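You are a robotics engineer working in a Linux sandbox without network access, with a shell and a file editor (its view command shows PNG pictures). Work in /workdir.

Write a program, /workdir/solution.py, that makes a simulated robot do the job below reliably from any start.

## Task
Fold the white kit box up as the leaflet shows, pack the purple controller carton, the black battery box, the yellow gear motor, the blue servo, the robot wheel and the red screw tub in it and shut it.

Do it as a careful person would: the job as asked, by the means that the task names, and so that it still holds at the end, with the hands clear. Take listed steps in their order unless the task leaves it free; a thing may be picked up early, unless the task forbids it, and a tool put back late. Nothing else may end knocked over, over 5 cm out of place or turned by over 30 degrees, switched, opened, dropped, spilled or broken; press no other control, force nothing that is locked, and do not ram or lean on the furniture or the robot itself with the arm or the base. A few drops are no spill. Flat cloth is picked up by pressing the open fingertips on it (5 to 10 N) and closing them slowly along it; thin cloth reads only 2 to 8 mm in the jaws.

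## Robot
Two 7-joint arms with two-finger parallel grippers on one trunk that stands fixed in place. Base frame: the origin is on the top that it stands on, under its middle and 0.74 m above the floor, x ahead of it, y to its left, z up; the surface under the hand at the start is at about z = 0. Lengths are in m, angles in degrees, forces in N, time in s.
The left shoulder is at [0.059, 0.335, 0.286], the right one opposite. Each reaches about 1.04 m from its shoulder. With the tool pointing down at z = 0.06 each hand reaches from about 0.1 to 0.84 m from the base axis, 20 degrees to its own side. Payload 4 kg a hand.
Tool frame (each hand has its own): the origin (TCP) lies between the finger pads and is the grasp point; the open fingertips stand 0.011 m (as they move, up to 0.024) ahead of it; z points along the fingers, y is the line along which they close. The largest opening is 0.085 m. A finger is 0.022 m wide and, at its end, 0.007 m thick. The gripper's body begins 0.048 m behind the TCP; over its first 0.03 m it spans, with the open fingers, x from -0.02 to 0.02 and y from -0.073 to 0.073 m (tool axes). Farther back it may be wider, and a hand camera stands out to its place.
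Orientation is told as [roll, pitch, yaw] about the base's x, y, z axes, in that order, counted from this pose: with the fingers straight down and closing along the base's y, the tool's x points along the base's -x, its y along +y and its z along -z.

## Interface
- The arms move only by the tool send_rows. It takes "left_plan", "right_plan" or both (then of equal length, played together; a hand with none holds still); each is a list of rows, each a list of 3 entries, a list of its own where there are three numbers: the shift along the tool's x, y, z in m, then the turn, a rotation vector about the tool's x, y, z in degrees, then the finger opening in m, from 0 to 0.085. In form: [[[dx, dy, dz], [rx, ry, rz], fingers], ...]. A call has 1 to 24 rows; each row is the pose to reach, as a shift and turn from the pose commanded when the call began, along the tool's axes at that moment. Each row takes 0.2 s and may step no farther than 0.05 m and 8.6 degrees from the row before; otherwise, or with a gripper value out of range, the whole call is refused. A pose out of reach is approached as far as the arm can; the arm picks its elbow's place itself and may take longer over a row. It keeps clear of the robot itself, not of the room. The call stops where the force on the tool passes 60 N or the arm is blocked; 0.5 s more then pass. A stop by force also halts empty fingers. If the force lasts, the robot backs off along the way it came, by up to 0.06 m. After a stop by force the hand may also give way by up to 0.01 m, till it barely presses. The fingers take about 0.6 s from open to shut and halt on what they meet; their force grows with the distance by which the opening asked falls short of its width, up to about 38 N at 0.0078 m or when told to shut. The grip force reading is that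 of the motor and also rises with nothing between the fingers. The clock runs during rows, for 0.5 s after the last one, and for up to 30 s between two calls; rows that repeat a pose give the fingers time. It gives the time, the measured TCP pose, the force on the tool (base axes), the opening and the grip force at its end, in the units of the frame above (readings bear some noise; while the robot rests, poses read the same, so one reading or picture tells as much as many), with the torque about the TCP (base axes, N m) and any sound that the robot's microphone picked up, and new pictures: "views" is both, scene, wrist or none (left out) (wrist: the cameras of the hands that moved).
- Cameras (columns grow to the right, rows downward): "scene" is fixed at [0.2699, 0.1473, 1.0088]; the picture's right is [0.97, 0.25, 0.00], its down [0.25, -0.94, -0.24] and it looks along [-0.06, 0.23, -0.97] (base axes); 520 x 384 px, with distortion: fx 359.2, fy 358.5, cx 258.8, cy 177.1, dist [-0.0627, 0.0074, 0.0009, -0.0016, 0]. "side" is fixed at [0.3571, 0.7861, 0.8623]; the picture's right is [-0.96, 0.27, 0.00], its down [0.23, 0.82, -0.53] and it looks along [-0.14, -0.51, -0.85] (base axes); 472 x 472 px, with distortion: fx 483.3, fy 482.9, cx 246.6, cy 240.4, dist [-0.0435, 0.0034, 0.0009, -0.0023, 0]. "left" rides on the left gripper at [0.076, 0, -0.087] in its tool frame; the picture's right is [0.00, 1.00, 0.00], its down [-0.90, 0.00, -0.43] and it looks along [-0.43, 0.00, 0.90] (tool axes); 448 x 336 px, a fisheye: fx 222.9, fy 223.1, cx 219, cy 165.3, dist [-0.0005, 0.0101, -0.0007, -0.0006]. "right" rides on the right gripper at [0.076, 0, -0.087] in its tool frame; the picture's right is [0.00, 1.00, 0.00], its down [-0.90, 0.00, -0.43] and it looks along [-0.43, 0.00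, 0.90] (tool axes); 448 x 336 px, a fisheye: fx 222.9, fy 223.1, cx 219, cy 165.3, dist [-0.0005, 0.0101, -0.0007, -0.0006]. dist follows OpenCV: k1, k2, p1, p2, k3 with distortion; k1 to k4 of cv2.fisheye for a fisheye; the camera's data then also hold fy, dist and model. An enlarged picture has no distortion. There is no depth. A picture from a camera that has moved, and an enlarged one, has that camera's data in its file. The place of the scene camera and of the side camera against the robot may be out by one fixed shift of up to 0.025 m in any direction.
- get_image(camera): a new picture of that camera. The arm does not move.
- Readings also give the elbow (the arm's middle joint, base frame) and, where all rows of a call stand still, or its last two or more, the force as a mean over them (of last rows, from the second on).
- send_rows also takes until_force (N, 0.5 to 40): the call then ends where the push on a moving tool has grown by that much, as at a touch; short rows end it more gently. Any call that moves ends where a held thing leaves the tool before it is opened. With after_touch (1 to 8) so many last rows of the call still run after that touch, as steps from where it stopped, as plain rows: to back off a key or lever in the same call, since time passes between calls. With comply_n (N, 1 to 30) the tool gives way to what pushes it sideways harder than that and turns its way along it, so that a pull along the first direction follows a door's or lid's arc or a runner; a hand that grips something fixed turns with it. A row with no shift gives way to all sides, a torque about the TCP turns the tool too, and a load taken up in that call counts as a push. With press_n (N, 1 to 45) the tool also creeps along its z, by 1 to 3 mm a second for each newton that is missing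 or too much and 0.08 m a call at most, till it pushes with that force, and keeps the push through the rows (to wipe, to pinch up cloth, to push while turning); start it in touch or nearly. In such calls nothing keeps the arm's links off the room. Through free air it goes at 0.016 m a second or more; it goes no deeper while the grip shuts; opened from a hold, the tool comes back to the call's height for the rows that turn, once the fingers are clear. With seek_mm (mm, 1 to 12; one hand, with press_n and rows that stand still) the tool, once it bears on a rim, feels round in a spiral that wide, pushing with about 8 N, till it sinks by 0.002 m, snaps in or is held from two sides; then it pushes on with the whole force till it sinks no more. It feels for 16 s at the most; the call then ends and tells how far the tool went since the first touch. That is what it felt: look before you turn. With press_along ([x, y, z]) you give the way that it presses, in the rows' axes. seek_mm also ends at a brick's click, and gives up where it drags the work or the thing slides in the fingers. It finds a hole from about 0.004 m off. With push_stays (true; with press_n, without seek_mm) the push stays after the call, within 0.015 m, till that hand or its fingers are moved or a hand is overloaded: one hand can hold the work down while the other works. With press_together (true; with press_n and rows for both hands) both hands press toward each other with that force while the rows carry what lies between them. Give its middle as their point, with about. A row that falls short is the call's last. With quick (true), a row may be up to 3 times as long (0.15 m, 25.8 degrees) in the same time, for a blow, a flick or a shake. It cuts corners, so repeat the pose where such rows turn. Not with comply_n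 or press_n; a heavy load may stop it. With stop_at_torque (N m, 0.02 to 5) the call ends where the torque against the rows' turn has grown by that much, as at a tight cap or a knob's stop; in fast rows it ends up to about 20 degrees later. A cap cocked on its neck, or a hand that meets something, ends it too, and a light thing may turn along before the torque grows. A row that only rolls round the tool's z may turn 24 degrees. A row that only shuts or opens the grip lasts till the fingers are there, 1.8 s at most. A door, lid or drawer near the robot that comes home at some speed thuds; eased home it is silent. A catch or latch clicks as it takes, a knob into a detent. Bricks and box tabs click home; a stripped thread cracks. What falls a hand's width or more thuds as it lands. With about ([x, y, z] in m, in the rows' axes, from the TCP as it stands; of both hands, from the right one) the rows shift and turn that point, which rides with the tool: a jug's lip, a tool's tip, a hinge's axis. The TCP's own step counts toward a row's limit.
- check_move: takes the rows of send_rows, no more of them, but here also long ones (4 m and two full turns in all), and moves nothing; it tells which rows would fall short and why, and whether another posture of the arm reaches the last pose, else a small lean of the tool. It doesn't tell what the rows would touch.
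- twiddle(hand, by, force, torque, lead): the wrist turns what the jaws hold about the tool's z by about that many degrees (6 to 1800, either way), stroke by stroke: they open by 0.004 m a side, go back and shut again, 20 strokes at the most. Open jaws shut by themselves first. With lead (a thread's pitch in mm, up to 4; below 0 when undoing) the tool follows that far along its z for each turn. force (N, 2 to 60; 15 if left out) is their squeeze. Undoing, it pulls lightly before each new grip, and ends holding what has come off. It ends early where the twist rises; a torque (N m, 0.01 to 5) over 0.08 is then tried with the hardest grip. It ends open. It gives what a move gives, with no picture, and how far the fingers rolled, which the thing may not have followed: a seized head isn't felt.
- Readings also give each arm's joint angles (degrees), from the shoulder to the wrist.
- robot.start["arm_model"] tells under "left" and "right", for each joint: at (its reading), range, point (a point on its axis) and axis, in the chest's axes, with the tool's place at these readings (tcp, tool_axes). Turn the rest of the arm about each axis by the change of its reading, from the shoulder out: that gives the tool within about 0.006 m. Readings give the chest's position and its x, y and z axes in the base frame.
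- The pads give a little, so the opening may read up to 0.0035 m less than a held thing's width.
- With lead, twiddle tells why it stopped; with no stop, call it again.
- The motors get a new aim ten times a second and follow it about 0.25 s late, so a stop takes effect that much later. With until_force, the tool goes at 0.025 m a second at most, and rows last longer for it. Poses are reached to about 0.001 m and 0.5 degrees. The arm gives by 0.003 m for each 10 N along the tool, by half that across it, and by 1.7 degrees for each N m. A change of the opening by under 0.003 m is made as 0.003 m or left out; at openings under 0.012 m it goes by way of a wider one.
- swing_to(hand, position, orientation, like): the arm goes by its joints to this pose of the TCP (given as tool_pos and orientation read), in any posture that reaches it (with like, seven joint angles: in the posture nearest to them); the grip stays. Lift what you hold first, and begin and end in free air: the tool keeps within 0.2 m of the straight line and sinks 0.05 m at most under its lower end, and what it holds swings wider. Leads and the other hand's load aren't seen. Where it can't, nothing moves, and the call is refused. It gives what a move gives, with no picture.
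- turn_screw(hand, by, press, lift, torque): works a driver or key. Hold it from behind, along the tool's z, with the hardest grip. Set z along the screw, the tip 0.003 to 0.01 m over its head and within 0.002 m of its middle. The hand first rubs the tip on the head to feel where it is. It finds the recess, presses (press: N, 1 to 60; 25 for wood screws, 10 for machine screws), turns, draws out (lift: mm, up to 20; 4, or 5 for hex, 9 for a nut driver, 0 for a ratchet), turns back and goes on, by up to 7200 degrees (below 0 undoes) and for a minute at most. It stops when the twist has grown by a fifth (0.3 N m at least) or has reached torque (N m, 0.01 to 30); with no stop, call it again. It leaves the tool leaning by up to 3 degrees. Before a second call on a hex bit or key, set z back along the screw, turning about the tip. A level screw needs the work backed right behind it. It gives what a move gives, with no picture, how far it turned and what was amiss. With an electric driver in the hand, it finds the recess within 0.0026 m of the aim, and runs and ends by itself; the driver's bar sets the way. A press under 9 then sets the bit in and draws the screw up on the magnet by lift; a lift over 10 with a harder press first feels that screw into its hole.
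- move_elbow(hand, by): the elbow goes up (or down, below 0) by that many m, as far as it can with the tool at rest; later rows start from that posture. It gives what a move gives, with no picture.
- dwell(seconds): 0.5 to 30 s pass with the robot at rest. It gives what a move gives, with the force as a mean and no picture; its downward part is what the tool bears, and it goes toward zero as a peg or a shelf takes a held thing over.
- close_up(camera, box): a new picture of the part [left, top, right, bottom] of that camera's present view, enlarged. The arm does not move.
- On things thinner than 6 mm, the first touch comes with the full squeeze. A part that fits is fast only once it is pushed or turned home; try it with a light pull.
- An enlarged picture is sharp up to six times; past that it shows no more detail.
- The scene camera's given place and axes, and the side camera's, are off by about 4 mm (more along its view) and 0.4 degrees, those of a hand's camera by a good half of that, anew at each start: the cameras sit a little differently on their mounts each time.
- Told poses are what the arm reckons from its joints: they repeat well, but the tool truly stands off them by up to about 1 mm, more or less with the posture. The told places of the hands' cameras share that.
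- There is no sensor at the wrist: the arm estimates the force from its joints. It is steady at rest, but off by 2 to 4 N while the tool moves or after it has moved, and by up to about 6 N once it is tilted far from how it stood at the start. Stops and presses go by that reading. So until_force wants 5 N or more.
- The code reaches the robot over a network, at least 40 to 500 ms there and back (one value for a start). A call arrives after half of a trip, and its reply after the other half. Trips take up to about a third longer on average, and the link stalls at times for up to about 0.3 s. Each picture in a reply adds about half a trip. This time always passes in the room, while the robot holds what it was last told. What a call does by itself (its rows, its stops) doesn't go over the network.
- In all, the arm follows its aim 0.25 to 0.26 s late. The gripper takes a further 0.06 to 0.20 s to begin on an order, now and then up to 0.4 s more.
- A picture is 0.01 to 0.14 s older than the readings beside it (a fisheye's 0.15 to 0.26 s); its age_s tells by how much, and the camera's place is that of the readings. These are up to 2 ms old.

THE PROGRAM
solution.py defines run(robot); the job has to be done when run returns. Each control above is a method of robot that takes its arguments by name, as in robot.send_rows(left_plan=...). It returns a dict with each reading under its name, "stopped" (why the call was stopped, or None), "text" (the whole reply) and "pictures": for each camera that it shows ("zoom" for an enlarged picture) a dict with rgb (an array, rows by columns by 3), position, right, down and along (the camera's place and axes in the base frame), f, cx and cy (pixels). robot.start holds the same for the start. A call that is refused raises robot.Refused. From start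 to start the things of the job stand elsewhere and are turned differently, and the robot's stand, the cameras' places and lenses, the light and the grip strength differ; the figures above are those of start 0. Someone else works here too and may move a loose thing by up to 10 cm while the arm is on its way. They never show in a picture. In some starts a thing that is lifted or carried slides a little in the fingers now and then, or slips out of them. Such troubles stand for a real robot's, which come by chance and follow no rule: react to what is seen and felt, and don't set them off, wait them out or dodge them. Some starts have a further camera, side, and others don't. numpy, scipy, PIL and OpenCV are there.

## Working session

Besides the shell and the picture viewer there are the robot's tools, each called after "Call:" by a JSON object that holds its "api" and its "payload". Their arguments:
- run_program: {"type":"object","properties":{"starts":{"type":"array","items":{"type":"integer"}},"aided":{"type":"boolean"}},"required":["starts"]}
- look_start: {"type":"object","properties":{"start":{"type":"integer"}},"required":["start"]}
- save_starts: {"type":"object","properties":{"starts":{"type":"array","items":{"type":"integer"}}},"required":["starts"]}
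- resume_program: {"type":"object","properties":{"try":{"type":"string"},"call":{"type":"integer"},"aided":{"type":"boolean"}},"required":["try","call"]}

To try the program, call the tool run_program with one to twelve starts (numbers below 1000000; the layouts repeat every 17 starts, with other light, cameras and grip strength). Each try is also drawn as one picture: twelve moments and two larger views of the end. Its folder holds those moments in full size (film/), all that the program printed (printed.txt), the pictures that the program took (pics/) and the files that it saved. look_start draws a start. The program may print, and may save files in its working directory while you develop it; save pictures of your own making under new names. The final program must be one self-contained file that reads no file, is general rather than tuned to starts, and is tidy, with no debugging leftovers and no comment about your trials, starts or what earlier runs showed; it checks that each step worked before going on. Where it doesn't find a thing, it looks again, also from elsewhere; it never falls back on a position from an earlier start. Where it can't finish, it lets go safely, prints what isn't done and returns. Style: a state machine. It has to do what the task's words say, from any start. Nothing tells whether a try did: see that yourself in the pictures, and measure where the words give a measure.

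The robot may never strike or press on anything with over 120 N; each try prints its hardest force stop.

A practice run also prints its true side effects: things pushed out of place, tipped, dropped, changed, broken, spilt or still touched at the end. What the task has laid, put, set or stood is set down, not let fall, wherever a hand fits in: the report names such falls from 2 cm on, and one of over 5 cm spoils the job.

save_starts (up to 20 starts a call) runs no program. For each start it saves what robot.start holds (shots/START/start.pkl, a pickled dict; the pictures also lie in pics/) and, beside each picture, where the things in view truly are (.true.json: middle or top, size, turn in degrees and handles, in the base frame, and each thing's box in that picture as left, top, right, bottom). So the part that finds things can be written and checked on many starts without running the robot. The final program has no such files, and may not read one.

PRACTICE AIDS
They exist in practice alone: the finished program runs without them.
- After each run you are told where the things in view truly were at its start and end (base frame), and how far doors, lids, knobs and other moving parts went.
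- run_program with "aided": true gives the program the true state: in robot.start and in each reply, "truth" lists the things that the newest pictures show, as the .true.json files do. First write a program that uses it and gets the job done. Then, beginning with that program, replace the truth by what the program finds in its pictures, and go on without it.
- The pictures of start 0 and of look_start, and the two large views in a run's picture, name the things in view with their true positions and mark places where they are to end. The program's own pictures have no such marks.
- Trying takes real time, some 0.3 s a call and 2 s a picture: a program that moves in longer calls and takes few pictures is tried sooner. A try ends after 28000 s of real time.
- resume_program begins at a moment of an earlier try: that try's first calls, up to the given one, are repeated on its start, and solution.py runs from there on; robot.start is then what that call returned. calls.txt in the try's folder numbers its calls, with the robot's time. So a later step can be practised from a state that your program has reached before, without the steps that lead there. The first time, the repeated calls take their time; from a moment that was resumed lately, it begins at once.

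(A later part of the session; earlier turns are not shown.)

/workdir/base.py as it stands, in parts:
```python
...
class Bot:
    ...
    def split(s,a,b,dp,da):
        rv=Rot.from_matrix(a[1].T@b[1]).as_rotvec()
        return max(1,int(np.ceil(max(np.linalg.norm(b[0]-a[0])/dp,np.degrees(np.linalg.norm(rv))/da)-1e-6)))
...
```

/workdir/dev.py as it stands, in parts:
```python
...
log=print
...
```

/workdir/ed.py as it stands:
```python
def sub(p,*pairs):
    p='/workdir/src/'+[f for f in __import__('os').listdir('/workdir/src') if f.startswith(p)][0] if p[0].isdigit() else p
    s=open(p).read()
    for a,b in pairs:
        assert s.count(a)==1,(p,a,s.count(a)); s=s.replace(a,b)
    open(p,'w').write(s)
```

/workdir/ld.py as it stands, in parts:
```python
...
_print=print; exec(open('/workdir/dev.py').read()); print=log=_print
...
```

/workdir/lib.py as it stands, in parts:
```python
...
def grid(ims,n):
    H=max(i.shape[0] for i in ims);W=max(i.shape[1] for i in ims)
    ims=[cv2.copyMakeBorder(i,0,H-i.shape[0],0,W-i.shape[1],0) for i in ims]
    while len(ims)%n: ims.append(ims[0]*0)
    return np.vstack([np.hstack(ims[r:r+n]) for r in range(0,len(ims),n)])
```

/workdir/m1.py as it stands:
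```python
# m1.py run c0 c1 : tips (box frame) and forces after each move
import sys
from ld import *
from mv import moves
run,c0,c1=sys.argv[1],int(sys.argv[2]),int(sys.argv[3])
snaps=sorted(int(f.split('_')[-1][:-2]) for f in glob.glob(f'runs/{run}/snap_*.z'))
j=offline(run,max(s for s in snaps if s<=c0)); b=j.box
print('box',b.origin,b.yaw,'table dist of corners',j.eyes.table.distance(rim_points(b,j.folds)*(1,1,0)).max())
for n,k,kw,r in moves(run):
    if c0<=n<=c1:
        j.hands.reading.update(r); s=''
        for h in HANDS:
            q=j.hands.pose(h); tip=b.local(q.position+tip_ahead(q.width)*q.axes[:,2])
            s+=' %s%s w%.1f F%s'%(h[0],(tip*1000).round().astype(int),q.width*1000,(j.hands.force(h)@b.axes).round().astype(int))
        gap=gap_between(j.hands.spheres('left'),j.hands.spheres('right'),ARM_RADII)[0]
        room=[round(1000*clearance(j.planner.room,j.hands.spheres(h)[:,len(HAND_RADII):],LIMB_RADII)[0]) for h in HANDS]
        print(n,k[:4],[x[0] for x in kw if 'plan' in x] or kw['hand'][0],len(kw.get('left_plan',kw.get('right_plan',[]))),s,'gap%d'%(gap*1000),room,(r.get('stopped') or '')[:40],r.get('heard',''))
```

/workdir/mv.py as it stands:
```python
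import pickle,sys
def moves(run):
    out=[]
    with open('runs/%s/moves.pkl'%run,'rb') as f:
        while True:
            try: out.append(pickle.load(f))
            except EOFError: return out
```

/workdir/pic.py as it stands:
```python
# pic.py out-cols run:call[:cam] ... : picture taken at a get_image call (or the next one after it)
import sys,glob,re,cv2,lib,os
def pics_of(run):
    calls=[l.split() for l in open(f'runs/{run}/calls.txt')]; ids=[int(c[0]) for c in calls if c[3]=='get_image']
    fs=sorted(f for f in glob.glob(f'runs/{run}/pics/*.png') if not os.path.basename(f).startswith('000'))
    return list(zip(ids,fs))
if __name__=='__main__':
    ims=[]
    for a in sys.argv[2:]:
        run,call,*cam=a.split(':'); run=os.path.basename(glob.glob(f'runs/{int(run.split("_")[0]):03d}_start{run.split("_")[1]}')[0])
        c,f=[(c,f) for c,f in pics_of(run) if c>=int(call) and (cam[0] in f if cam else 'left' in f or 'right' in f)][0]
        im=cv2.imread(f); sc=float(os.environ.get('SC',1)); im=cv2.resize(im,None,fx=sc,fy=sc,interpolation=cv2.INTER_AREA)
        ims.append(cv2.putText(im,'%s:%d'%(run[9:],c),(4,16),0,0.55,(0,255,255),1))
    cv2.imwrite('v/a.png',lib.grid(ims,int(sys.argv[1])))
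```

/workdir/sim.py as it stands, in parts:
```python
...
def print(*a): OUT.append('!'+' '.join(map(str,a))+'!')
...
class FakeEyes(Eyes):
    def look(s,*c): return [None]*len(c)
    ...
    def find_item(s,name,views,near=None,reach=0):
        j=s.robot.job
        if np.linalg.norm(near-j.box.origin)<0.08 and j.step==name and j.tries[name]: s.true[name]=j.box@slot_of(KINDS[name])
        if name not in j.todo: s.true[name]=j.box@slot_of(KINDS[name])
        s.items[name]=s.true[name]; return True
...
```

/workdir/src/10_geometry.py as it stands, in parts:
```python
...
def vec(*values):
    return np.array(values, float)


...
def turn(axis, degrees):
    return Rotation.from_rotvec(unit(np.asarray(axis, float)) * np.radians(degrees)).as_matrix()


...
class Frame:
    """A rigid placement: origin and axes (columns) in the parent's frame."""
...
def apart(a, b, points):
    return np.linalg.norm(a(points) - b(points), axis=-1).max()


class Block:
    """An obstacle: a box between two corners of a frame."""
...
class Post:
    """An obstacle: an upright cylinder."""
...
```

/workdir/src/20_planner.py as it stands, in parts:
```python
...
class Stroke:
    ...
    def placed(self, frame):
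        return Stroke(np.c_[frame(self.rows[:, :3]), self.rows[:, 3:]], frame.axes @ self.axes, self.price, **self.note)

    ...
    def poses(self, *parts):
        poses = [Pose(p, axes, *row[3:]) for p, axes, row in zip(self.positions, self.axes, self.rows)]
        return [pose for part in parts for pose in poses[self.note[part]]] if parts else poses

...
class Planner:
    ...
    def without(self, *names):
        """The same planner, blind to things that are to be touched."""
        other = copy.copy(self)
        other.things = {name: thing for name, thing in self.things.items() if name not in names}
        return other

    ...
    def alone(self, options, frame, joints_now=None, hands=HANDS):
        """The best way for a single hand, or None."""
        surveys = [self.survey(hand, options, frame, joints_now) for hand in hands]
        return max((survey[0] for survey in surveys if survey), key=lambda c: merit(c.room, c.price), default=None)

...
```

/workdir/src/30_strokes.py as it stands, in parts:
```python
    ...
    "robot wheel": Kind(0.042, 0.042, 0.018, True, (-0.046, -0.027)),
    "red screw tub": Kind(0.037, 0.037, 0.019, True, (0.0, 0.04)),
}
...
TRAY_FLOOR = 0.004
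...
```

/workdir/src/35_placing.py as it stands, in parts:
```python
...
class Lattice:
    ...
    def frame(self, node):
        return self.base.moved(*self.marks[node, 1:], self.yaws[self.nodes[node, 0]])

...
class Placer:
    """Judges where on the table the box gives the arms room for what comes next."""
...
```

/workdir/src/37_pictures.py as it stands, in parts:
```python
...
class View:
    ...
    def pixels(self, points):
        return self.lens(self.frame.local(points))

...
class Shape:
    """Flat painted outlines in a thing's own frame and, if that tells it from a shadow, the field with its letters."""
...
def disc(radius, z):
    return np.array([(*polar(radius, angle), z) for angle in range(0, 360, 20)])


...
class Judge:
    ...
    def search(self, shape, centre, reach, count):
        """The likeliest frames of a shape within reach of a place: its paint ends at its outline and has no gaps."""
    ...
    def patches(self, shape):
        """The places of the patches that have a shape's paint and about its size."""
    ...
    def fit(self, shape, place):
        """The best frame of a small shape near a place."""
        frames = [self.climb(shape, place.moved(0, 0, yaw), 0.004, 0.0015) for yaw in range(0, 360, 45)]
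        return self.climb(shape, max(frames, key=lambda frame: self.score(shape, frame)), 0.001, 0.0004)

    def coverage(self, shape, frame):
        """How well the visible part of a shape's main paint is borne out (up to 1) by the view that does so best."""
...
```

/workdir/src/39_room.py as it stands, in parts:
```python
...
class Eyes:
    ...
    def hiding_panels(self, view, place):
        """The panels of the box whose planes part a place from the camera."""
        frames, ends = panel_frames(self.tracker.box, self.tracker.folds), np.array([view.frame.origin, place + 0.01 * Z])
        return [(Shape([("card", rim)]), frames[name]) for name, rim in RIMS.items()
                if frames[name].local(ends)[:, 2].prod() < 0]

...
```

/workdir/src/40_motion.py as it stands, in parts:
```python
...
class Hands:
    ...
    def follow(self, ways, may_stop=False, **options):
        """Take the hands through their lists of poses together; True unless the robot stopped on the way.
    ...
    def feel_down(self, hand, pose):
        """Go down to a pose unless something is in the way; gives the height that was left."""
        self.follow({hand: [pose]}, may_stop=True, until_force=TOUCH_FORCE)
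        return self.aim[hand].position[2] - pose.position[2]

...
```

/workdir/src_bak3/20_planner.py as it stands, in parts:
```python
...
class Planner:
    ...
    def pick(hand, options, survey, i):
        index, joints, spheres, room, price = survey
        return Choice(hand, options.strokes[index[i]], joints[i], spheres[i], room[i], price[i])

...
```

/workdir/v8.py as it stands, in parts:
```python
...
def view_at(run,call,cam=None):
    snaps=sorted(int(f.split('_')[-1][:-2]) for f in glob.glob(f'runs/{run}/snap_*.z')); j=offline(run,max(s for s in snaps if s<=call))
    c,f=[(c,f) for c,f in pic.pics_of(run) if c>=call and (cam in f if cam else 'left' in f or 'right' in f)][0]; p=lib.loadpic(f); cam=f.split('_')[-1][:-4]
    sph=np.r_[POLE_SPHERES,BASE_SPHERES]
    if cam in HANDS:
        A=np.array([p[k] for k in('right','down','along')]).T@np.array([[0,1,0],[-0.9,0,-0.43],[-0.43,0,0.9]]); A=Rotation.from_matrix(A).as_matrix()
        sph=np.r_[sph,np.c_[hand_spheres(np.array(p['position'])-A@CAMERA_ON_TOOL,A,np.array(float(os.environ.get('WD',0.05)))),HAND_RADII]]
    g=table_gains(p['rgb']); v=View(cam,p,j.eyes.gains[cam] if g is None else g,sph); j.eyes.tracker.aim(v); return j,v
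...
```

```bash
cd /workdir && python3 m1.py 063_start71 286 300 | cut -c1-200; python3 m1.py 063_start71 300 345 | cut -c1-200 | head -50; SC=1 python3 pic.py 3 63_71:270:left 63_71:292:left 63_71:297:left 63_71:303:left 63_71:336:left 63_71:354:left
```

```text
box [0.2577 0.2775 0.    ] -19.794593831374083 table dist of corners -0.0599219658596451
286 send ['l'] 3  l[ 48 -24  78] w33.2 F[ 0 -1 -1] r[-318 -542  371] w0.0 F[ 0  0 -2] gap234 [240, 109]  
287 send ['l'] 4  l[ 48 -23  10] w33.2 F[-1  0  2] r[-318 -542  371] w0.0 F[ 1  0 -2] gap262 [197, 109]  
288 send ['l'] 1  l[ 48 -23  10] w41.2 F[ 1 -2 -1] r[-318 -542  371] w0.0 F[ 1  0 -2] gap262 [197, 109]  
289 send ['l'] 5  l[ 49 -23 108] w41.2 F[ 0 -1 -2] r[-318 -542  371] w0.0 F[ 0  0 -2] gap232 [260, 109]  
291 swin l 0  l[105 407 106] w41.2 F[ 1 -2  0] r[-318 -542  371] w0.0 F[ 0  0 -2] gap511 [342, 109]  
292 send ['l'] 1  l[105 407 110] w58.4 F[ 2 -1  0] r[-318 -542  371] w0.0 F[ 0  0 -2] gap511 [339, 109]  
294 send ['l'] 3  l[104 406  45] w58.4 F[ 1  0 -1] r[-318 -542  371] w0.0 F[ 0  0 -2] gap516 [311, 109]  
295 send ['l'] 3  l[104 407  22] w58.4 F[ 1 -1  1] r[-318 -542  371] w0.0 F[ 0  0 -2] gap518 [295, 109] stopped in row 3 (left hand): the force  
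296 send ['l'] 3  l[104 406 110] w58.4 F[ 0 -1 -1] r[-318 -542  371] w0.0 F[ 0  0 -2] gap510 [337, 109]  
297 swin l 0  l[ 68 362 184] w58.4 F[ 0 -1 -2] r[-318 -542  371] w0.0 F[ 0  0 -2] gap469 [410, 109]  
298 send ['l'] 1  l[ 67 362 184] w58.4 F[ 1 -2  0] r[-318 -542  371] w0.0 F[ 0  0 -1] gap468 [409, 109]  
box [0.2576 0.2776 0.    ] -19.80021600016664 table dist of corners -0.05967692784997708
302 swin l 0  l[ 90 435 109] w58.4 F[ 1  0 -1] r[-318 -542  371] w0.0 F[ 0  0 -2] gap515 [367, 109]  
303 send ['l'] 1  l[ 90 435 111] w58.4 F[ 0 -1  0] r[-318 -542  371] w0.0 F[ 0  0 -1] gap515 [370, 109]  
305 send ['l'] 3  l[ 89 433  46] w58.4 F[ 0 -1  1] r[-318 -542  371] w0.0 F[ 0  0 -2] gap520 [317, 109]  
306 send ['l'] 3  l[ 90 433  11] w58.4 F[0 0 0] r[-318 -542  371] w0.0 F[ 0  0 -2] gap523 [285, 109]  
307 send ['l'] 4  l[ 89 433  11] w34.0 F[0 0 0] r[-318 -542  371] w0.0 F[ 0  0 -1] gap523 [288, 109]  
308 send ['l'] 1  l[ 89 433  11] w34.0 F[0 0 0] r[-318 -542  371] w0.0 F[ 0  0 -2] gap523 [288, 109]  
309 send ['l'] 5  l[ 89 433 111] w34.0 F[ 0 -2 -1] r[-318 -542  371] w0.0 F[ 0  0 -2] gap514 [370, 109]  
310 swin l 0  l[-153  438  348] w34.0 F[ 0 -1  0] r[-318 -542  371] w0.0 F[ 0  0 -2] gap469 [438, 109]  
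311 swin l 0  l[ 53  32 109] w34.0 F[ 0 -1  1] r[-318 -542  371] w0.0 F[ 0  0 -2] gap433 [305, 109]  
312 send ['l'] 1  l[ 52  32 108] w34.0 F[ 0 -1 -1] r[-318 -542  371] w0.0 F[ 0  0 -2] gap433 [306, 109]  
315 send ['l'] 3  l[51 32 78] w34.0 F[ 0 -1  0] r[-318 -542  371] w0.0 F[ 0  0 -2] gap440 [287, 109]  
316 send ['l'] 4  l[51 31  8] w34.0 F[ 0 -1  0] r[-318 -542  371] w0.0 F[ 0  0 -1] gap455 [247, 109]  
317 send ['l'] 1  l[51 32  9] w42.8 F[ 0 -1  0] r[-318 -542  371] w0.0 F[ 1  0 -2] gap455 [247, 109]  
318 send ['l'] 5  l[ 52  32 107] w42.8 F[ 1 -1  0] r[-318 -542  371] w0.0 F[ 0  0 -2] gap433 [304, 109]  
320 swin l 0  l[ 82 187 373] w42.8 F[ 1 -1 -2] r[-318 -542  371] w0.0 F[ 0  0 -2] gap439 [425, 109]  
321 swin r 0  l[ 82 187 373] w42.8 F[ 0 -1 -1] r[-318 -542  371] w0.0 F[ 0  0 -1] gap439 [425, 109]  
322 swin r 0  l[ 82 187 373] w42.8 F[ 0 -1 -1] r[-303 -532  465] w0.0 F[-1 -2 -2] gap387 [426, 85]  
323 swin r 0  l[ 82 187 373] w42.8 F[ 0 -1 -1] r[-120 -488  424] w0.0 F[1 1 0] gap371 [426, 50]  
324 swin r 0  l[ 82 187 373] w42.8 F[ 0 -1 -1] r[-105 -328  390] w0.0 F[ 0 -2 -1] gap213 [426, 94]  
325 swin r 0  l[ 82 187 373] w42.8 F[ 0 -1 -1] r[  1 -72  99] w0.0 F[ 1 -1  0] gap97 [426, 132]  
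326 send ['r'] 1  l[ 82 187 373] w42.8 F[ 0 -1 -1] r[ -1 -74 100] w36.0 F[ 1  0 -1] gap95 [426, 132]  
329 send ['r'] 13  l[ 82 187 373] w42.8 F[ 0 -1 -1] r[  1 -75  26] w6.4 F[ 0 -1 -1] gap100 [426, 136]  
330 send ['r'] 4  l[ 82 187 373] w42.8 F[ 0 -1 -1] r[ 26 -21  26] w6.4 F[ 0 -1  0] gap114 [426, 137]  
331 send ['r'] 4  l[ 82 187 373] w42.8 F[ 0 -1 -1] r[ 26 -21 100] w36.4 F[0 0 0] gap105 [425, 135]  
334 swin l 0  l[167 489 110] w42.8 F[ 0 -2 -2] r[ 25 -21 100] w36.4 F[0 0 0] gap79 [340, 135]  
335 send ['l'] 1  l[166 488 110] w45.6 F[ 0 -2 -2] r[ 25 -21 100] w36.4 F[0 0 0] gap80 [340, 135]  
337 send ['l'] 3  l[167 488  45] w45.6 F[ 1 -2 -1] r[ 25 -21 100] w36.4 F[0 0 0] gap79 [313, 135]  
338 send ['l'] 3  l[166 488   9] w45.6 F[ 1 -2 -1] r[ 25 -21 100] w36.4 F[0 0 0] gap75 [294, 135]  
339 send ['l'] 4  l[167 488  10] w22.0 F[ 1 -2 -2] r[ 25 -21 100] w36.4 F[0 0 0] gap75 [296, 135]  
340 send ['l'] 1  l[167 488  10] w22.0 F[ 1 -2 -2] r[ 25 -21 100] w36.4 F[0 0 0] gap75 [296, 135]  
341 send ['l'] 5  l[166 488 110] w22.0 F[ 0 -1 -2] r[ 25 -21 100] w36.4 F[0 0 0] gap81 [340, 135]  
342 swin l 0  l[-281  434  348] w22.0 F[ 1 -1 -1] r[ 25 -22 100] w36.4 F[0 0 0] gap132 [445, 135]  
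343 swin r 0  l[-281  435  347] w22.0 F[ 1 -1 -1] r[  96 -449  387] w36.4 F[ 1  0 -2] gap424 [445, 57]  
344 swin l 0  l[ 38  24 107] w22.0 F[1 0 0] r[  96 -449  387] w36.4 F[ 1  0 -2] gap407 [321, 57]  
345 send ['l'] 1  l[ 38  24 107] w22.0 F[1 0 0] r[  96 -449  387] w36.4 F[ 1  0 -2] gap408 [321, 56]  
```

View /workdir/v/a.png

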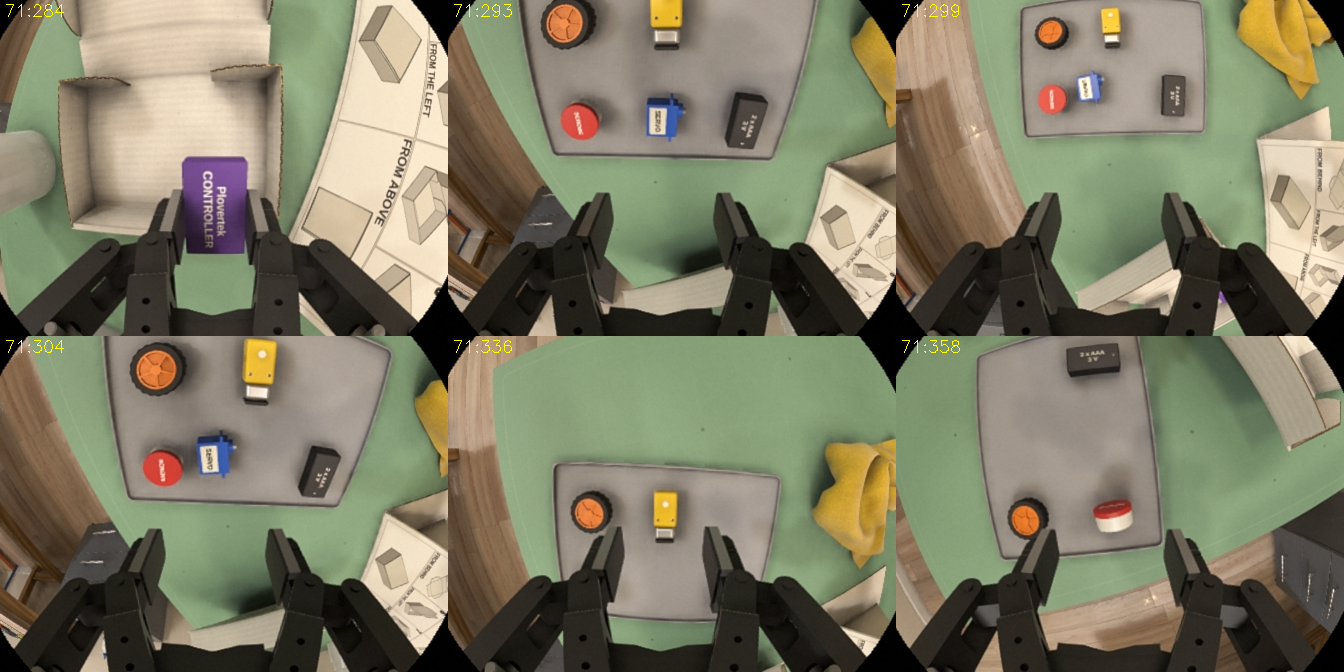

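```bash
cd /workdir && python3 - <<'E'
import glob,pickle,re,numpy as np
for d in sorted(glob.glob('runs/0[56]*_start*')):
    try: L=open(d+'/log.txt').read()
    except: continue
    n=len(re.findall('^STOW',L,re.M))
    if not n: continue
    ev=[l.strip()[:110] for l in L.splitlines() if 'left the tool' in l or 'thud' in l or 'as much as was asked' in l]
    M=[]
    try:
        f=open(d+'/moves.pkl','rb')
        while True: M.append(pickle.load(f))
    except Exception: pass
    first=int(re.search(r'^STOW .* call=(\d+)',L,re.M).group(1))
    lost=[]
    for a,b in zip(M,M[1:]):
        if b[0]<first-2: continue
        for h in('left','right'):
            if a[3][h+'_width']>0.015 and b[3][h+'_width']<0.008 and a[3][h+'_gripper_force']>15: lost.append((b[0],b[1],h,round(a[3][h+'_tool_pos'][2],2),round(b[3][h+'_tool_pos'][2],2)))
    print(d[5:],n,lost,[e[:70] for e in ev],set(re.findall(r'item (\w+).*TILT (\d+)',L)))
E
cat o1.txt
```

```text
054_start19 6 [] [] set()
055_start39 6 [] [] set()
055_start50 8 [] ['stopped send_rows stopped in row 4 (left hand): the force on the tool ', 'stopped swing_to stopped (left hand): the held thing left the tool; th', 'blue servo: stopped (left hand): the held thing left the tool; the com'] set()
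060_start51 7 [] ['stopped send_rows stopped in row 12 (left hand): the held thing left t'] set()
060_start57 6 [] [] set()
060_start59 6 [] [] set()
060_start61 6 [] ['stopped send_rows stopped in row 20 (right hand): the held thing left '] set()
060_start62 6 [] ['stopped send_rows stopped in row 4 (left hand): the force on the tool '] set()
060_start63 6 [] ['stopped send_rows stopped in row 3 (right hand): the force on the tool'] set()
060_start64 6 [] [] set()
060_start65 6 [] ['stopped send_rows stopped in row 4 (left hand): the force on the tool '] set()
063_start68 6 [] [] set()
063_start69 6 [] [] set()
063_start70 6 [] [] set()
063_start71 6 [] ['stopped send_rows stopped in row 3 (left hand): the force on the tool '] {('tub', '84'), ('tub', '83')}
063_start72 6 [(300, 'send_rows', 'left', 0.1, 0.05)] ['stopped send_rows stopped in row 4 (left hand): the held thing left th', 'stopped send_rows stopped in row 2 (left hand): the held thing left th'] set()
063_start75 6 [] [] set()
063_start83 6 [] [] set()
063_start84 6 [] ['stopped send_rows stopped in row 4 (left hand): the force on the tool '] set()
063_start90 6 [] [] set()
```

```bash
cd /workdir && cat v11.py; sed -n 1,40p lib.py; cat o1.txt
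```

```text
exec(open('/workdir/v9.py').read().split("if __name__=='__main__':\n    names")[0])
want=set(sys.argv[2:]); n=[k for k in KINDS if sys.argv[1] in k][0]; tiles=[]
for run,c,j,v,P in cases():
    if '%s:%d'%(run[9:],c) not in want: continue
    f,where=P[n]; judge=j.eyes.judge([v],*j.eyes.hiding_panels(v,f.origin)); m=np.clip(v.pixels(f.origin).astype(int),60,np.array(v.size)-60)
    cut=lambda im: im[m[1]-60:m[1]+60,m[0]-60:m[0]+60]
    tiles.append(cut(np.clip(v.colour[...,::-1]*255,0,255).astype(np.uint8))); out=[]
    for sh in LOOKS[n]:
        ev=list(judge.evidence(sh.paint))[0][1]; im=np.dstack([ev*127+127]*3).astype(np.uint8)
        for p in judge.patches(sh):
            if np.linalg.norm(p.origin-f.origin)<0.14:
                g=judge.fit(sh,p); out.append((sh.paint,round(np.linalg.norm(g.origin-f.origin)*1000),round(judge.coverage(sh,g),2))); cv2.polylines(im,[np.int32(v.pixels(g(list(sh.outlines.values())[0][-1])))],True,(0,0,255),1)
        tiles.append(cut(im))
    _print(run,c,round(np.linalg.norm(f.origin-v.frame.origin),2),[(a,b,float(c)) for a,b,c in out])
cv2.imwrite('v/a.png',lib.grid(tiles,2*(len(LOOKS[n])+1)))
import pickle,json,numpy as np,cv2
np.set_printoptions(precision=4,suppress=True,linewidth=200)
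def project(cam,P):
    P=np.asarray(P,float); d=P-np.array(cam['position'])
    x=d@np.array(cam['right']);y=d@np.array(cam['down']);z=d@np.array(cam['along'])
    m=cam.get('model'); fx=cam['f']; fy=cam.get('fy',fx)
    if m=='fisheye':
        r=np.hypot(x,y)+1e-12; th=np.arctan2(r,z); k=cam['dist']; t2=th*th
        td=th*(1+t2*(k[0]+t2*(k[1]+t2*(k[2]+t2*k[3])))); u=x/r*td; v=y/r*td
        u=np.where(th<1.45,u,9)
    else:
        zz=np.maximum(z,1e-3);u=x/zz;v=y/zz
        if m=='radial':
            k1,k2,p1,p2,k3=cam['dist']; r2=np.minimum(u*u+v*v,2.5); g=1+r2*(k1+r2*(k2+r2*k3))
            u,v=u*g+2*p1*u*v+p2*(r2+2*u*u), v*g+p1*(r2+2*v*v)+2*p2*u*v
    return np.stack([cam['cx']+fx*u,cam['cy']+fy*v],-1)
def ortho(cam,c,yaw,xr,yr,res,z=0.001,rgb=None):
    xs=np.arange(xr[0],xr[1],res); ys=np.arange(yr[1],yr[0],-res)
    X,Y=np.meshgrid(xs,ys); a=np.radians(yaw)
    P=np.stack([c[0]+X*np.cos(a)-Y*np.sin(a),c[1]+X*np.sin(a)+Y*np.cos(a),X*0+z],-1)
    uv=project(cam,P).astype(np.float32)
    return cv2.remap(cam['rgb'] if rgb is None else rgb,uv[...,0],uv[...,1],cv2.INTER_LINEAR)
def start(i): return pickle.load(open(f'/workdir/shots/{i}/start.pkl','rb'))
def truth(i):
    T={}
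    for c in ['scene','side','left','right']:
        try:
            for t in json.load(open(f'/workdir/shots/{i}/pics/000_{c}.true.json'))['things']: T[t['name']]=t
        except FileNotFoundError: pass
    return T
def loadpic(p):
    c=json.load(open(p[:-4]+'.json')); c['rgb']=cv2.imread(p)[:,:,::-1].copy(); return c
def grid(ims,n):
    H=max(i.shape[0] for i in ims);W=max(i.shape[1] for i in ims)
    ims=[cv2.copyMakeBorder(i,0,H-i.shape[0],0,W-i.shape[1],0) for i in ims]
    while len(ims)%n: ims.append(ims[0]*0)
    return np.vstack([np.hstack(ims[r:r+n]) for r in range(0,len(ims),n)])
```

```bash
cd /workdir && cat v9.py; cat o1.txt
```

```text
# v9.py [item words] : item finder on the wrist pictures of the packing phase of run 049 (pseudo truth)
exec(open('/workdir/v8.py').read().split("if __name__")[0]); import json
Placer.__init__=lambda s,p:None
def cases():
    for run in sorted(os.path.basename(d) for d in glob.glob('runs/049_*')):
        L=open(f'runs/{run}/log.txt').read(); S=[(m[1],m[2],int(m[3])) for m in re.finditer(r'^([A-Z_]+) (.*?) t=\d+ call=(\d+)',L,re.M)]
        a=min(c for s,n,c in S if s=='SEEK'); b=min([c for s,n,c in S if n=='back wall']+[9999])
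        T={}
        for f in glob.glob(f'shots/{run[9:]}/pics/*.true.json'):
            d=json.load(open(f)); T.update({t['name']:t for t in (d if isinstance(d,list) else d['things'])})
        for c,f in pic.pics_of(run):
            if not a<=c<=b or not('left' in f or 'right' in f): continue
            j,v=view_at(run,c); P={}
            for n in KINDS:
                st=[k for s,m,k in S if s=='STOW' and m==n]; fe=[k for s,m,k in S if s=='FETCH' and m==n]
                if not st or c<=st[0]:
                    t=T[n]; P[n]=(Frame.on_table(*t['centre'][:2],t['yaw']).moved(-0.0105*('motor' in n),0),'tray')
                    if run[9:]=='21' and 'batt' in n and c>fe[0]+3: P[n]=(Frame.on_table(0.535,0.571,t['yaw']),'tray')
                elif c>st[-1]+7 or st[-1]<c and c+1 in [k for s,m,k in S]: P[n]=(j.box@Frame.on_table(*OLD[n],90),'box')
            yield run,c,j,v,P
OLD=dict(zip(KINDS,[(0.048,-0.025),(-0.048,0.03),(0.003,-0.021),(0.052,0.034),(-0.046,-0.027),(0,0.038)]))
if __name__=='__main__':
    names=[n for n in KINDS if any(w in n for w in sys.argv[1:])]; stat=collections.Counter(); tiles=[]; errs=collections.defaultdict(list)
    for run,c,j,v,P in cases():
        for n in names:
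            if n not in P: continue
            f,where=P[n]; px=v.pixels(f(np.array([(x*KINDS[n].length*0.4,y*KINDS[n].width/2,0.02) for x in(-1,1) for y in(-1,1)])))
            inside=(px>2).all() and (px<np.array(v.size)-3).all() and not v.robot[tuple(px.astype(int).T[::-1])].any() and v.frame.local(f.origin)[2]>0.05
            near=f.origin if inside else v.ground(vec(224,120),0)*(1,1,0); d=np.linalg.norm(f.origin-v.frame.origin)
            if inside and d>0.42: continue
            j.eyes.items={}; ok=j.eyes.find_item(n,[v],near,0.14); g=j.eyes.items.get(n)
            e=ok and np.linalg.norm(g.origin-f.origin); ey=ok and not KINDS[n].round and abs(wrap(g.yaw-f.yaw,180))
            res=('miss' if inside else 'none') if not ok else 'ok' if e<(0.005 if where=='tray' else 0.012) and ey<12 else 'off' if e<0.025 else 'FALSE'
            stat[n.split()[-1],where,res]+=1
            if res=='ok' and where=='tray': errs[n].append(e)
            if res not in('ok','none'):
                im=np.clip(v.colour[...,::-1]*255,0,255).astype(np.uint8).copy()
                for fr,col in((f,(0,255,0)),(g,(0,0,255))):
                    if fr: cv2.polylines(im,[np.int32(v.pixels(fr(list(LOOKS[n][0].outlines.values())[0][-1])))],True,col,1)
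                m=np.clip(v.pixels((g or f).origin).astype(int),80,np.array(v.size)-80); im=im[m[1]-80:m[1]+80,m[0]-80:m[0]+80].copy()
                tiles.append(cv2.putText(im,'%s:%d %s'%(run[9:],c,res),(2,12),0,0.45,(0,255,255),1))
    for k in sorted(stat): print(k,stat[k],end='; ')
    print({n.split()[-1]:(round(np.mean(e)*1000,1),round(np.max(e)*1000,1)) for n,e in errs.items()})
    if tiles: cv2.imwrite('v/a.png',lib.grid(tiles[:32],8))
```

```bash
cd /workdir && python3 - <<'E'
from ed import sub
sub('39',('''    "red screw tub": [Shape([("red", disc(0.0185, z)) for z in (0.018, 0.022)])],
''','''    "red screw tub": [Shape([("red", disc(0.0185, z)) for z in (0.018, 0.022)]),
                      Shape([("red", ON_ITS_SIDE(disc(0.0185, z))) for z in (0.003, 0.006, 0.009)])],
'''),('''LOOKS = {''','''ON_ITS_SIDE = Frame(Z * 0.021, turn(X, 90))
LOOKS = {'''))
E
cat > v13.py <<'E'
exec(open('/workdir/v8.py').read().split("if __name__")[0]); import json
Placer.__init__=lambda s,p:None
run='063_start71'; n='red screw tub'; tiles=[]
for c,f in pic.pics_of(run):
    if not 290<=c<=488 or not('left' in f or 'right' in f): continue
    j,v=view_at(run,c); t=vec(0.452,0.695,0) if c<424 else vec(0.328,0.349,0)
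    px=v.pixels(t+0.02*Z)
    if (px<10).any() or (px>np.array(v.size)-10).any(): continue
    judge=j.eyes.judge([v],*j.eyes.hiding_panels(v,t)); out=[]
    im=np.clip(v.colour[...,::-1]*255,0,255).astype(np.uint8).copy()
    for k,sh in enumerate(LOOKS[n]):
        for p in judge.patches(sh):
            if np.linalg.norm(p.origin-t)<0.14:
                g=judge.fit(sh,p); out.append((k,round(np.linalg.norm(g.origin-t)*1000),round(float(judge.coverage(sh,g)),2)))
    m=np.clip(px.astype(int),50,np.array(v.size)-50); tiles.append(cv2.putText(im[m[1]-50:m[1]+50,m[0]-50:m[0]+50].copy(),str(c),(2,12),0,0.45,(0,255,255),1))
    _print(c,round(np.linalg.norm(t-v.frame.origin),2),out)
cv2.imwrite('v/a.png',lib.grid(tiles,8))
E
python3 v13.py; cat o1.txt
```

```text
Traceback (most recent call last):
  File "/workdir/v13.py", line 6, in <module>
    j,v=view_at(run,c); t=vec(0.452,0.695,0) if c<424 else vec(0.328,0.349,0)
        ~~~~~~~^^^^^^^
  File "<string>", line 4, in view_at
  File "<string>", line 8, in offline
  File "<string>", line 26, in restore
AttributeError: 'Placer' object has no attribute 'failures'
```

View /workdir/v/a.png

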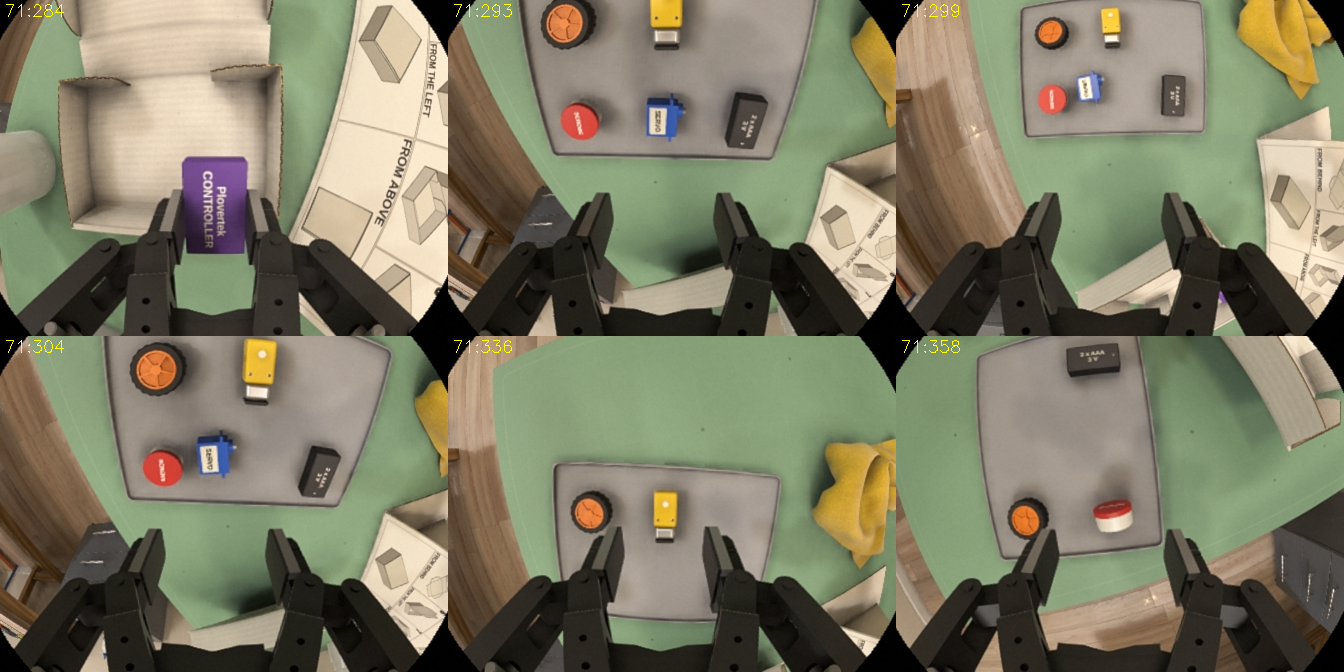

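```bash
cd /workdir && sed -i 's/^Placer.__init__=lambda s,p:None/Placer.__init__=lambda s,p:setattr(s,"failures",{})/' v13.py v9.py && python3 v13.py; cat o1.txt
```

```text
293 0.23 [(0, 4, 0.96)]
299 0.31 [(0, 4, 0.95), (1, 2, 0.41)]
304 0.22 [(0, 4, 0.98)]
336 0.28 []
358 0.23 [(0, 2, 0.0), (1, 1, 0.96)]
361 0.29 [(1, 11, 0.8)]
366 0.31 [(0, 4, 0.03), (1, 11, 0.92)]
371 0.58 []
381 0.56 [(0, 4, 0.68), (1, 10, 0.72)]
386 0.27 [(0, 3, 0.74), (1, 10, 0.94)]
405 0.21 [(0, 3, 0.12)]
408 0.29 [(1, 12, 0.62)]
413 0.32 [(0, 3, 0.53), (1, 11, 0.9)]
418 0.23 [(1, 11, 0.94)]
428 0.23 [(0, 41, 0.58)]
434 0.23 [(1, 1, 0.87)]
447 0.25 []
453 0.25 [(1, 10, 0.81)]
456 0.3 [(1, 10, 0.79)]
461 0.31 [(0, 1, 0.0), (1, 3, 0.84)]
466 0.28 []
471 0.29 [(0, 3, 0.84), (1, 11, 0.87)]
476 0.3 [(1, 9, 0.72)]
482 0.32 [(0, 4, 0.05), (1, 11, 0.78)]
487 0.32 [(0, 2, 0.73), (1, 12, 0.88)]
```

View /workdir/v/a.png

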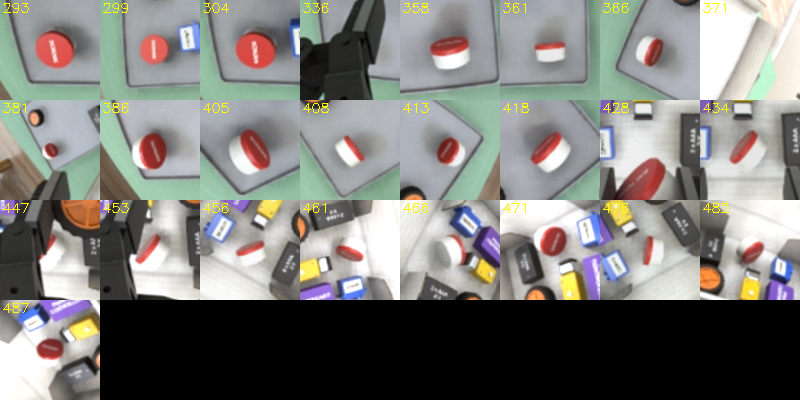

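```bash
cd /workdir && python3 - <<'E'
from ed import sub
sub('39',('for z in (0.003, 0.006, 0.009)])],','for z in (-0.003, 0, 0.003)])],'))
sub('50',('''    half = vec(kind.length, kind.width, 0) * (0.44 if kind.round else 0.5)
    return Block(frame, -half, half + Z * (kind.height + TRAY_FLOOR))
''','''    half, top = vec(kind.length, kind.width, 0) / 2, kind.height + TRAY_FLOOR
    return Post(*frame.origin[:2], half[0], 0, top) if kind.round else Block(frame, -half, half + Z * top)
'''),
('''.min(1) + 0.016)
        return self.planner.without("tray").alone(options, item,''','''.min(1) + 0.012)
        return self.planner.without("tray").alone(options, item,'''),
('''        """Look again from above, since the thing may have been moved, and take it up; true if it is held."""''',
'''        """Take a thing up, with a look from above and one from close by, since it may be moved; true if it is held."""'''),
('''        if apart(planned, item, np.r_[[X, -X]] * 0.05) > 0.02:
            return False
        way = pick.stroke.placed(item).poses()
        del eyes.items[name]
        hands.follow({hand: way[:2]})
        if hands.feel_down(hand, way[2]) < 0.006:
''','''        if apart(planned, item, np.r_[[X, -X]] * kind.length / 2) > min(0.6 * pick.room, 0.02):
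            return False
        way = pick.stroke.placed(item).poses()
        hands.follow({hand: way[:2]})
        eyes.find_item(name, eyes.look(hand), item.origin, 0.14)
        moved = np.linalg.norm(eyes.items.pop(name).origin - item.origin) > 0.008 and self.tries[name] < 2.5
        if not moved and hands.feel_down(hand, way[2]) < 0.006:
'''))
E
cat o1.txt; ps aux | grep sim.py | head -3
```

```text
agent    14107  0.0  0.0   3660  2400 ?        S    18:06   0:00 xargs -P2 -I{} sh -c timeout 900 python3 sim.py {} 2>&1 | tail -4 >> o1.txt
agent    14111  0.0  0.1   5260  4216 ?        S    18:06   0:00 sh -c timeout 900 python3 sim.py 9 2>&1 | tail -4 >> o1.txt
agent    14112  0.0  0.1   5260  4176 ?        S    18:06   0:00 sh -c timeout 900 python3 sim.py 5 2>&1 | tail -4 >> o1.txt
```

```bash
cd /workdir && for d in runs/063_* runs/060_*; do echo $d $(grep -A4 "^CHECK lid" $d/log.txt | grep -- '->' | cut -c1-70); done; ls runs/063_start69; ls runs/063_start69/film
```

```text
runs/063_start68 -> OK bw=90/? ld=86/91 tf=88/89 pinch None moved 2,0 votes [-29576
runs/063_start69 -> OK bw=86/? ld=90/91 tf=88/89 pinch None moved 4,-1 votes [-2660
runs/063_start70 -> OK bw=86/88 ld=89/92 tf=88/88 rw=83/92 pinch None moved 5,0 vot
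runs/063_start71 -> OK bw=88/88 ld=90/92 tf=88/88 pinch None moved 3,0 votes [-6576
runs/063_start72 -> OK bw=87/88 ld=89/93 tf=88/87 rw=81/92 pinch None moved 3,0 vot
runs/063_start75 -> OK bw=90/? ld=87/92 tf=88/88 pinch None moved 5,0 votes [-30836
runs/063_start77
runs/063_start83 -> OK bw=85/88 ld=89/90 tf=88/89 pinch None moved 3,0 votes [-3540
runs/063_start84 -> OK bw=85/88 ld=90/90 tf=88/90 lw=83/92 pinch None moved 5,0 vot
runs/063_start90 -> OK bw=84/88 ld=96/93 tf=88/87 pinch None moved 4,0 votes [-2633
runs/060_start51
runs/060_start57 -> OK bw=89/? ld=88/92 tf=88/88 pinch None moved 6,0 votes [-31657
runs/060_start59 -> OK bw=93/? ld=86/90 tf=86/90 pinch None moved 3,0 votes [-19959
runs/060_start60
runs/060_start61 -> OK bw=86/? ld=91/92 tf=88/87 pinch None moved 4,0 votes [-23819
runs/060_start62 -> OK iw=90/84 bw=86/? ld=90/90 tf=88/89 pinch None moved 7,0 vote
runs/060_start63 -> OK bw=88/88 ld=87/90 tf=88/89 pinch None moved 4,0 votes [ -388
runs/060_start64
runs/060_start65 -> FAILED bw=90/? ld=77/? tf=81/? pinch None moved 3,-1 votes [-31 -> OK bw=90/? ld=83/92 tf=76/88 pinch None moved 0,0 votes [-26840
calls.txt
film
film.png
log.txt
moves.pkl
pics
printed.txt
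res.pkl
snap_107.z
snap_116.z
snap_132.z
snap_148.z
snap_170.z
snap_190.z
snap_205.z
snap_221.z
snap_235.z
snap_250.z
snap_26.z
snap_261.z
snap_277.z
snap_281.z
snap_299.z
snap_316.z
snap_333.z
snap_350.z
snap_367.z
snap_388.z
snap_409.z
snap_44.z
snap_59.z
snap_75.z
snap_91.z
solution.py
00_0s.png
01_40s.png
02_96s.png
03_150s.png
04_256s.png
05_360s.png
06_434s.png
07_491s.png
08_580s.png
09_680s.png
10_796s.png
11_796s.png
```

```bash
cd /workdir && python3 - <<'E'
import pic,cv2,lib,glob
ims=[]
for s in (68,69,70,72,83,84):
    run='063_start%d'%s; P=[(c,f) for c,f in pic.pics_of(run) if 'left' in f or 'right' in f]
    c,f=P[-1]; im=cv2.imread(f); ims.append(cv2.putText(im,'%d:%d'%(s,c),(4,16),0,0.55,(0,255,255),1))
cv2.imwrite('v/a.png',lib.grid(ims,3))
E
cat o1.txt
```

```text
9 0 OK t=921 cpu=94 n0 [18,21,143 1s] [16,20,143 1s] ls:r0 [4,18,178 4s] rs:r8 lbe:r8 [2,17,144 5s] lfe:r12 [2,18,144 4s] rbe:r10 [7,16,84 5s] rfe:l19 fw:r12 [11,14,75 7s] iw:r9 lw:l12 [18,13,84 4s] rw:l7 tf:l10 [17,14,80 3s] bw:r2 + + + + + + [4,16,84 2s] ld:l8 {'leaflet ls rows': -3, "leaflet's foot ls rows": -3, 'back of the room bw rows': -15}
```

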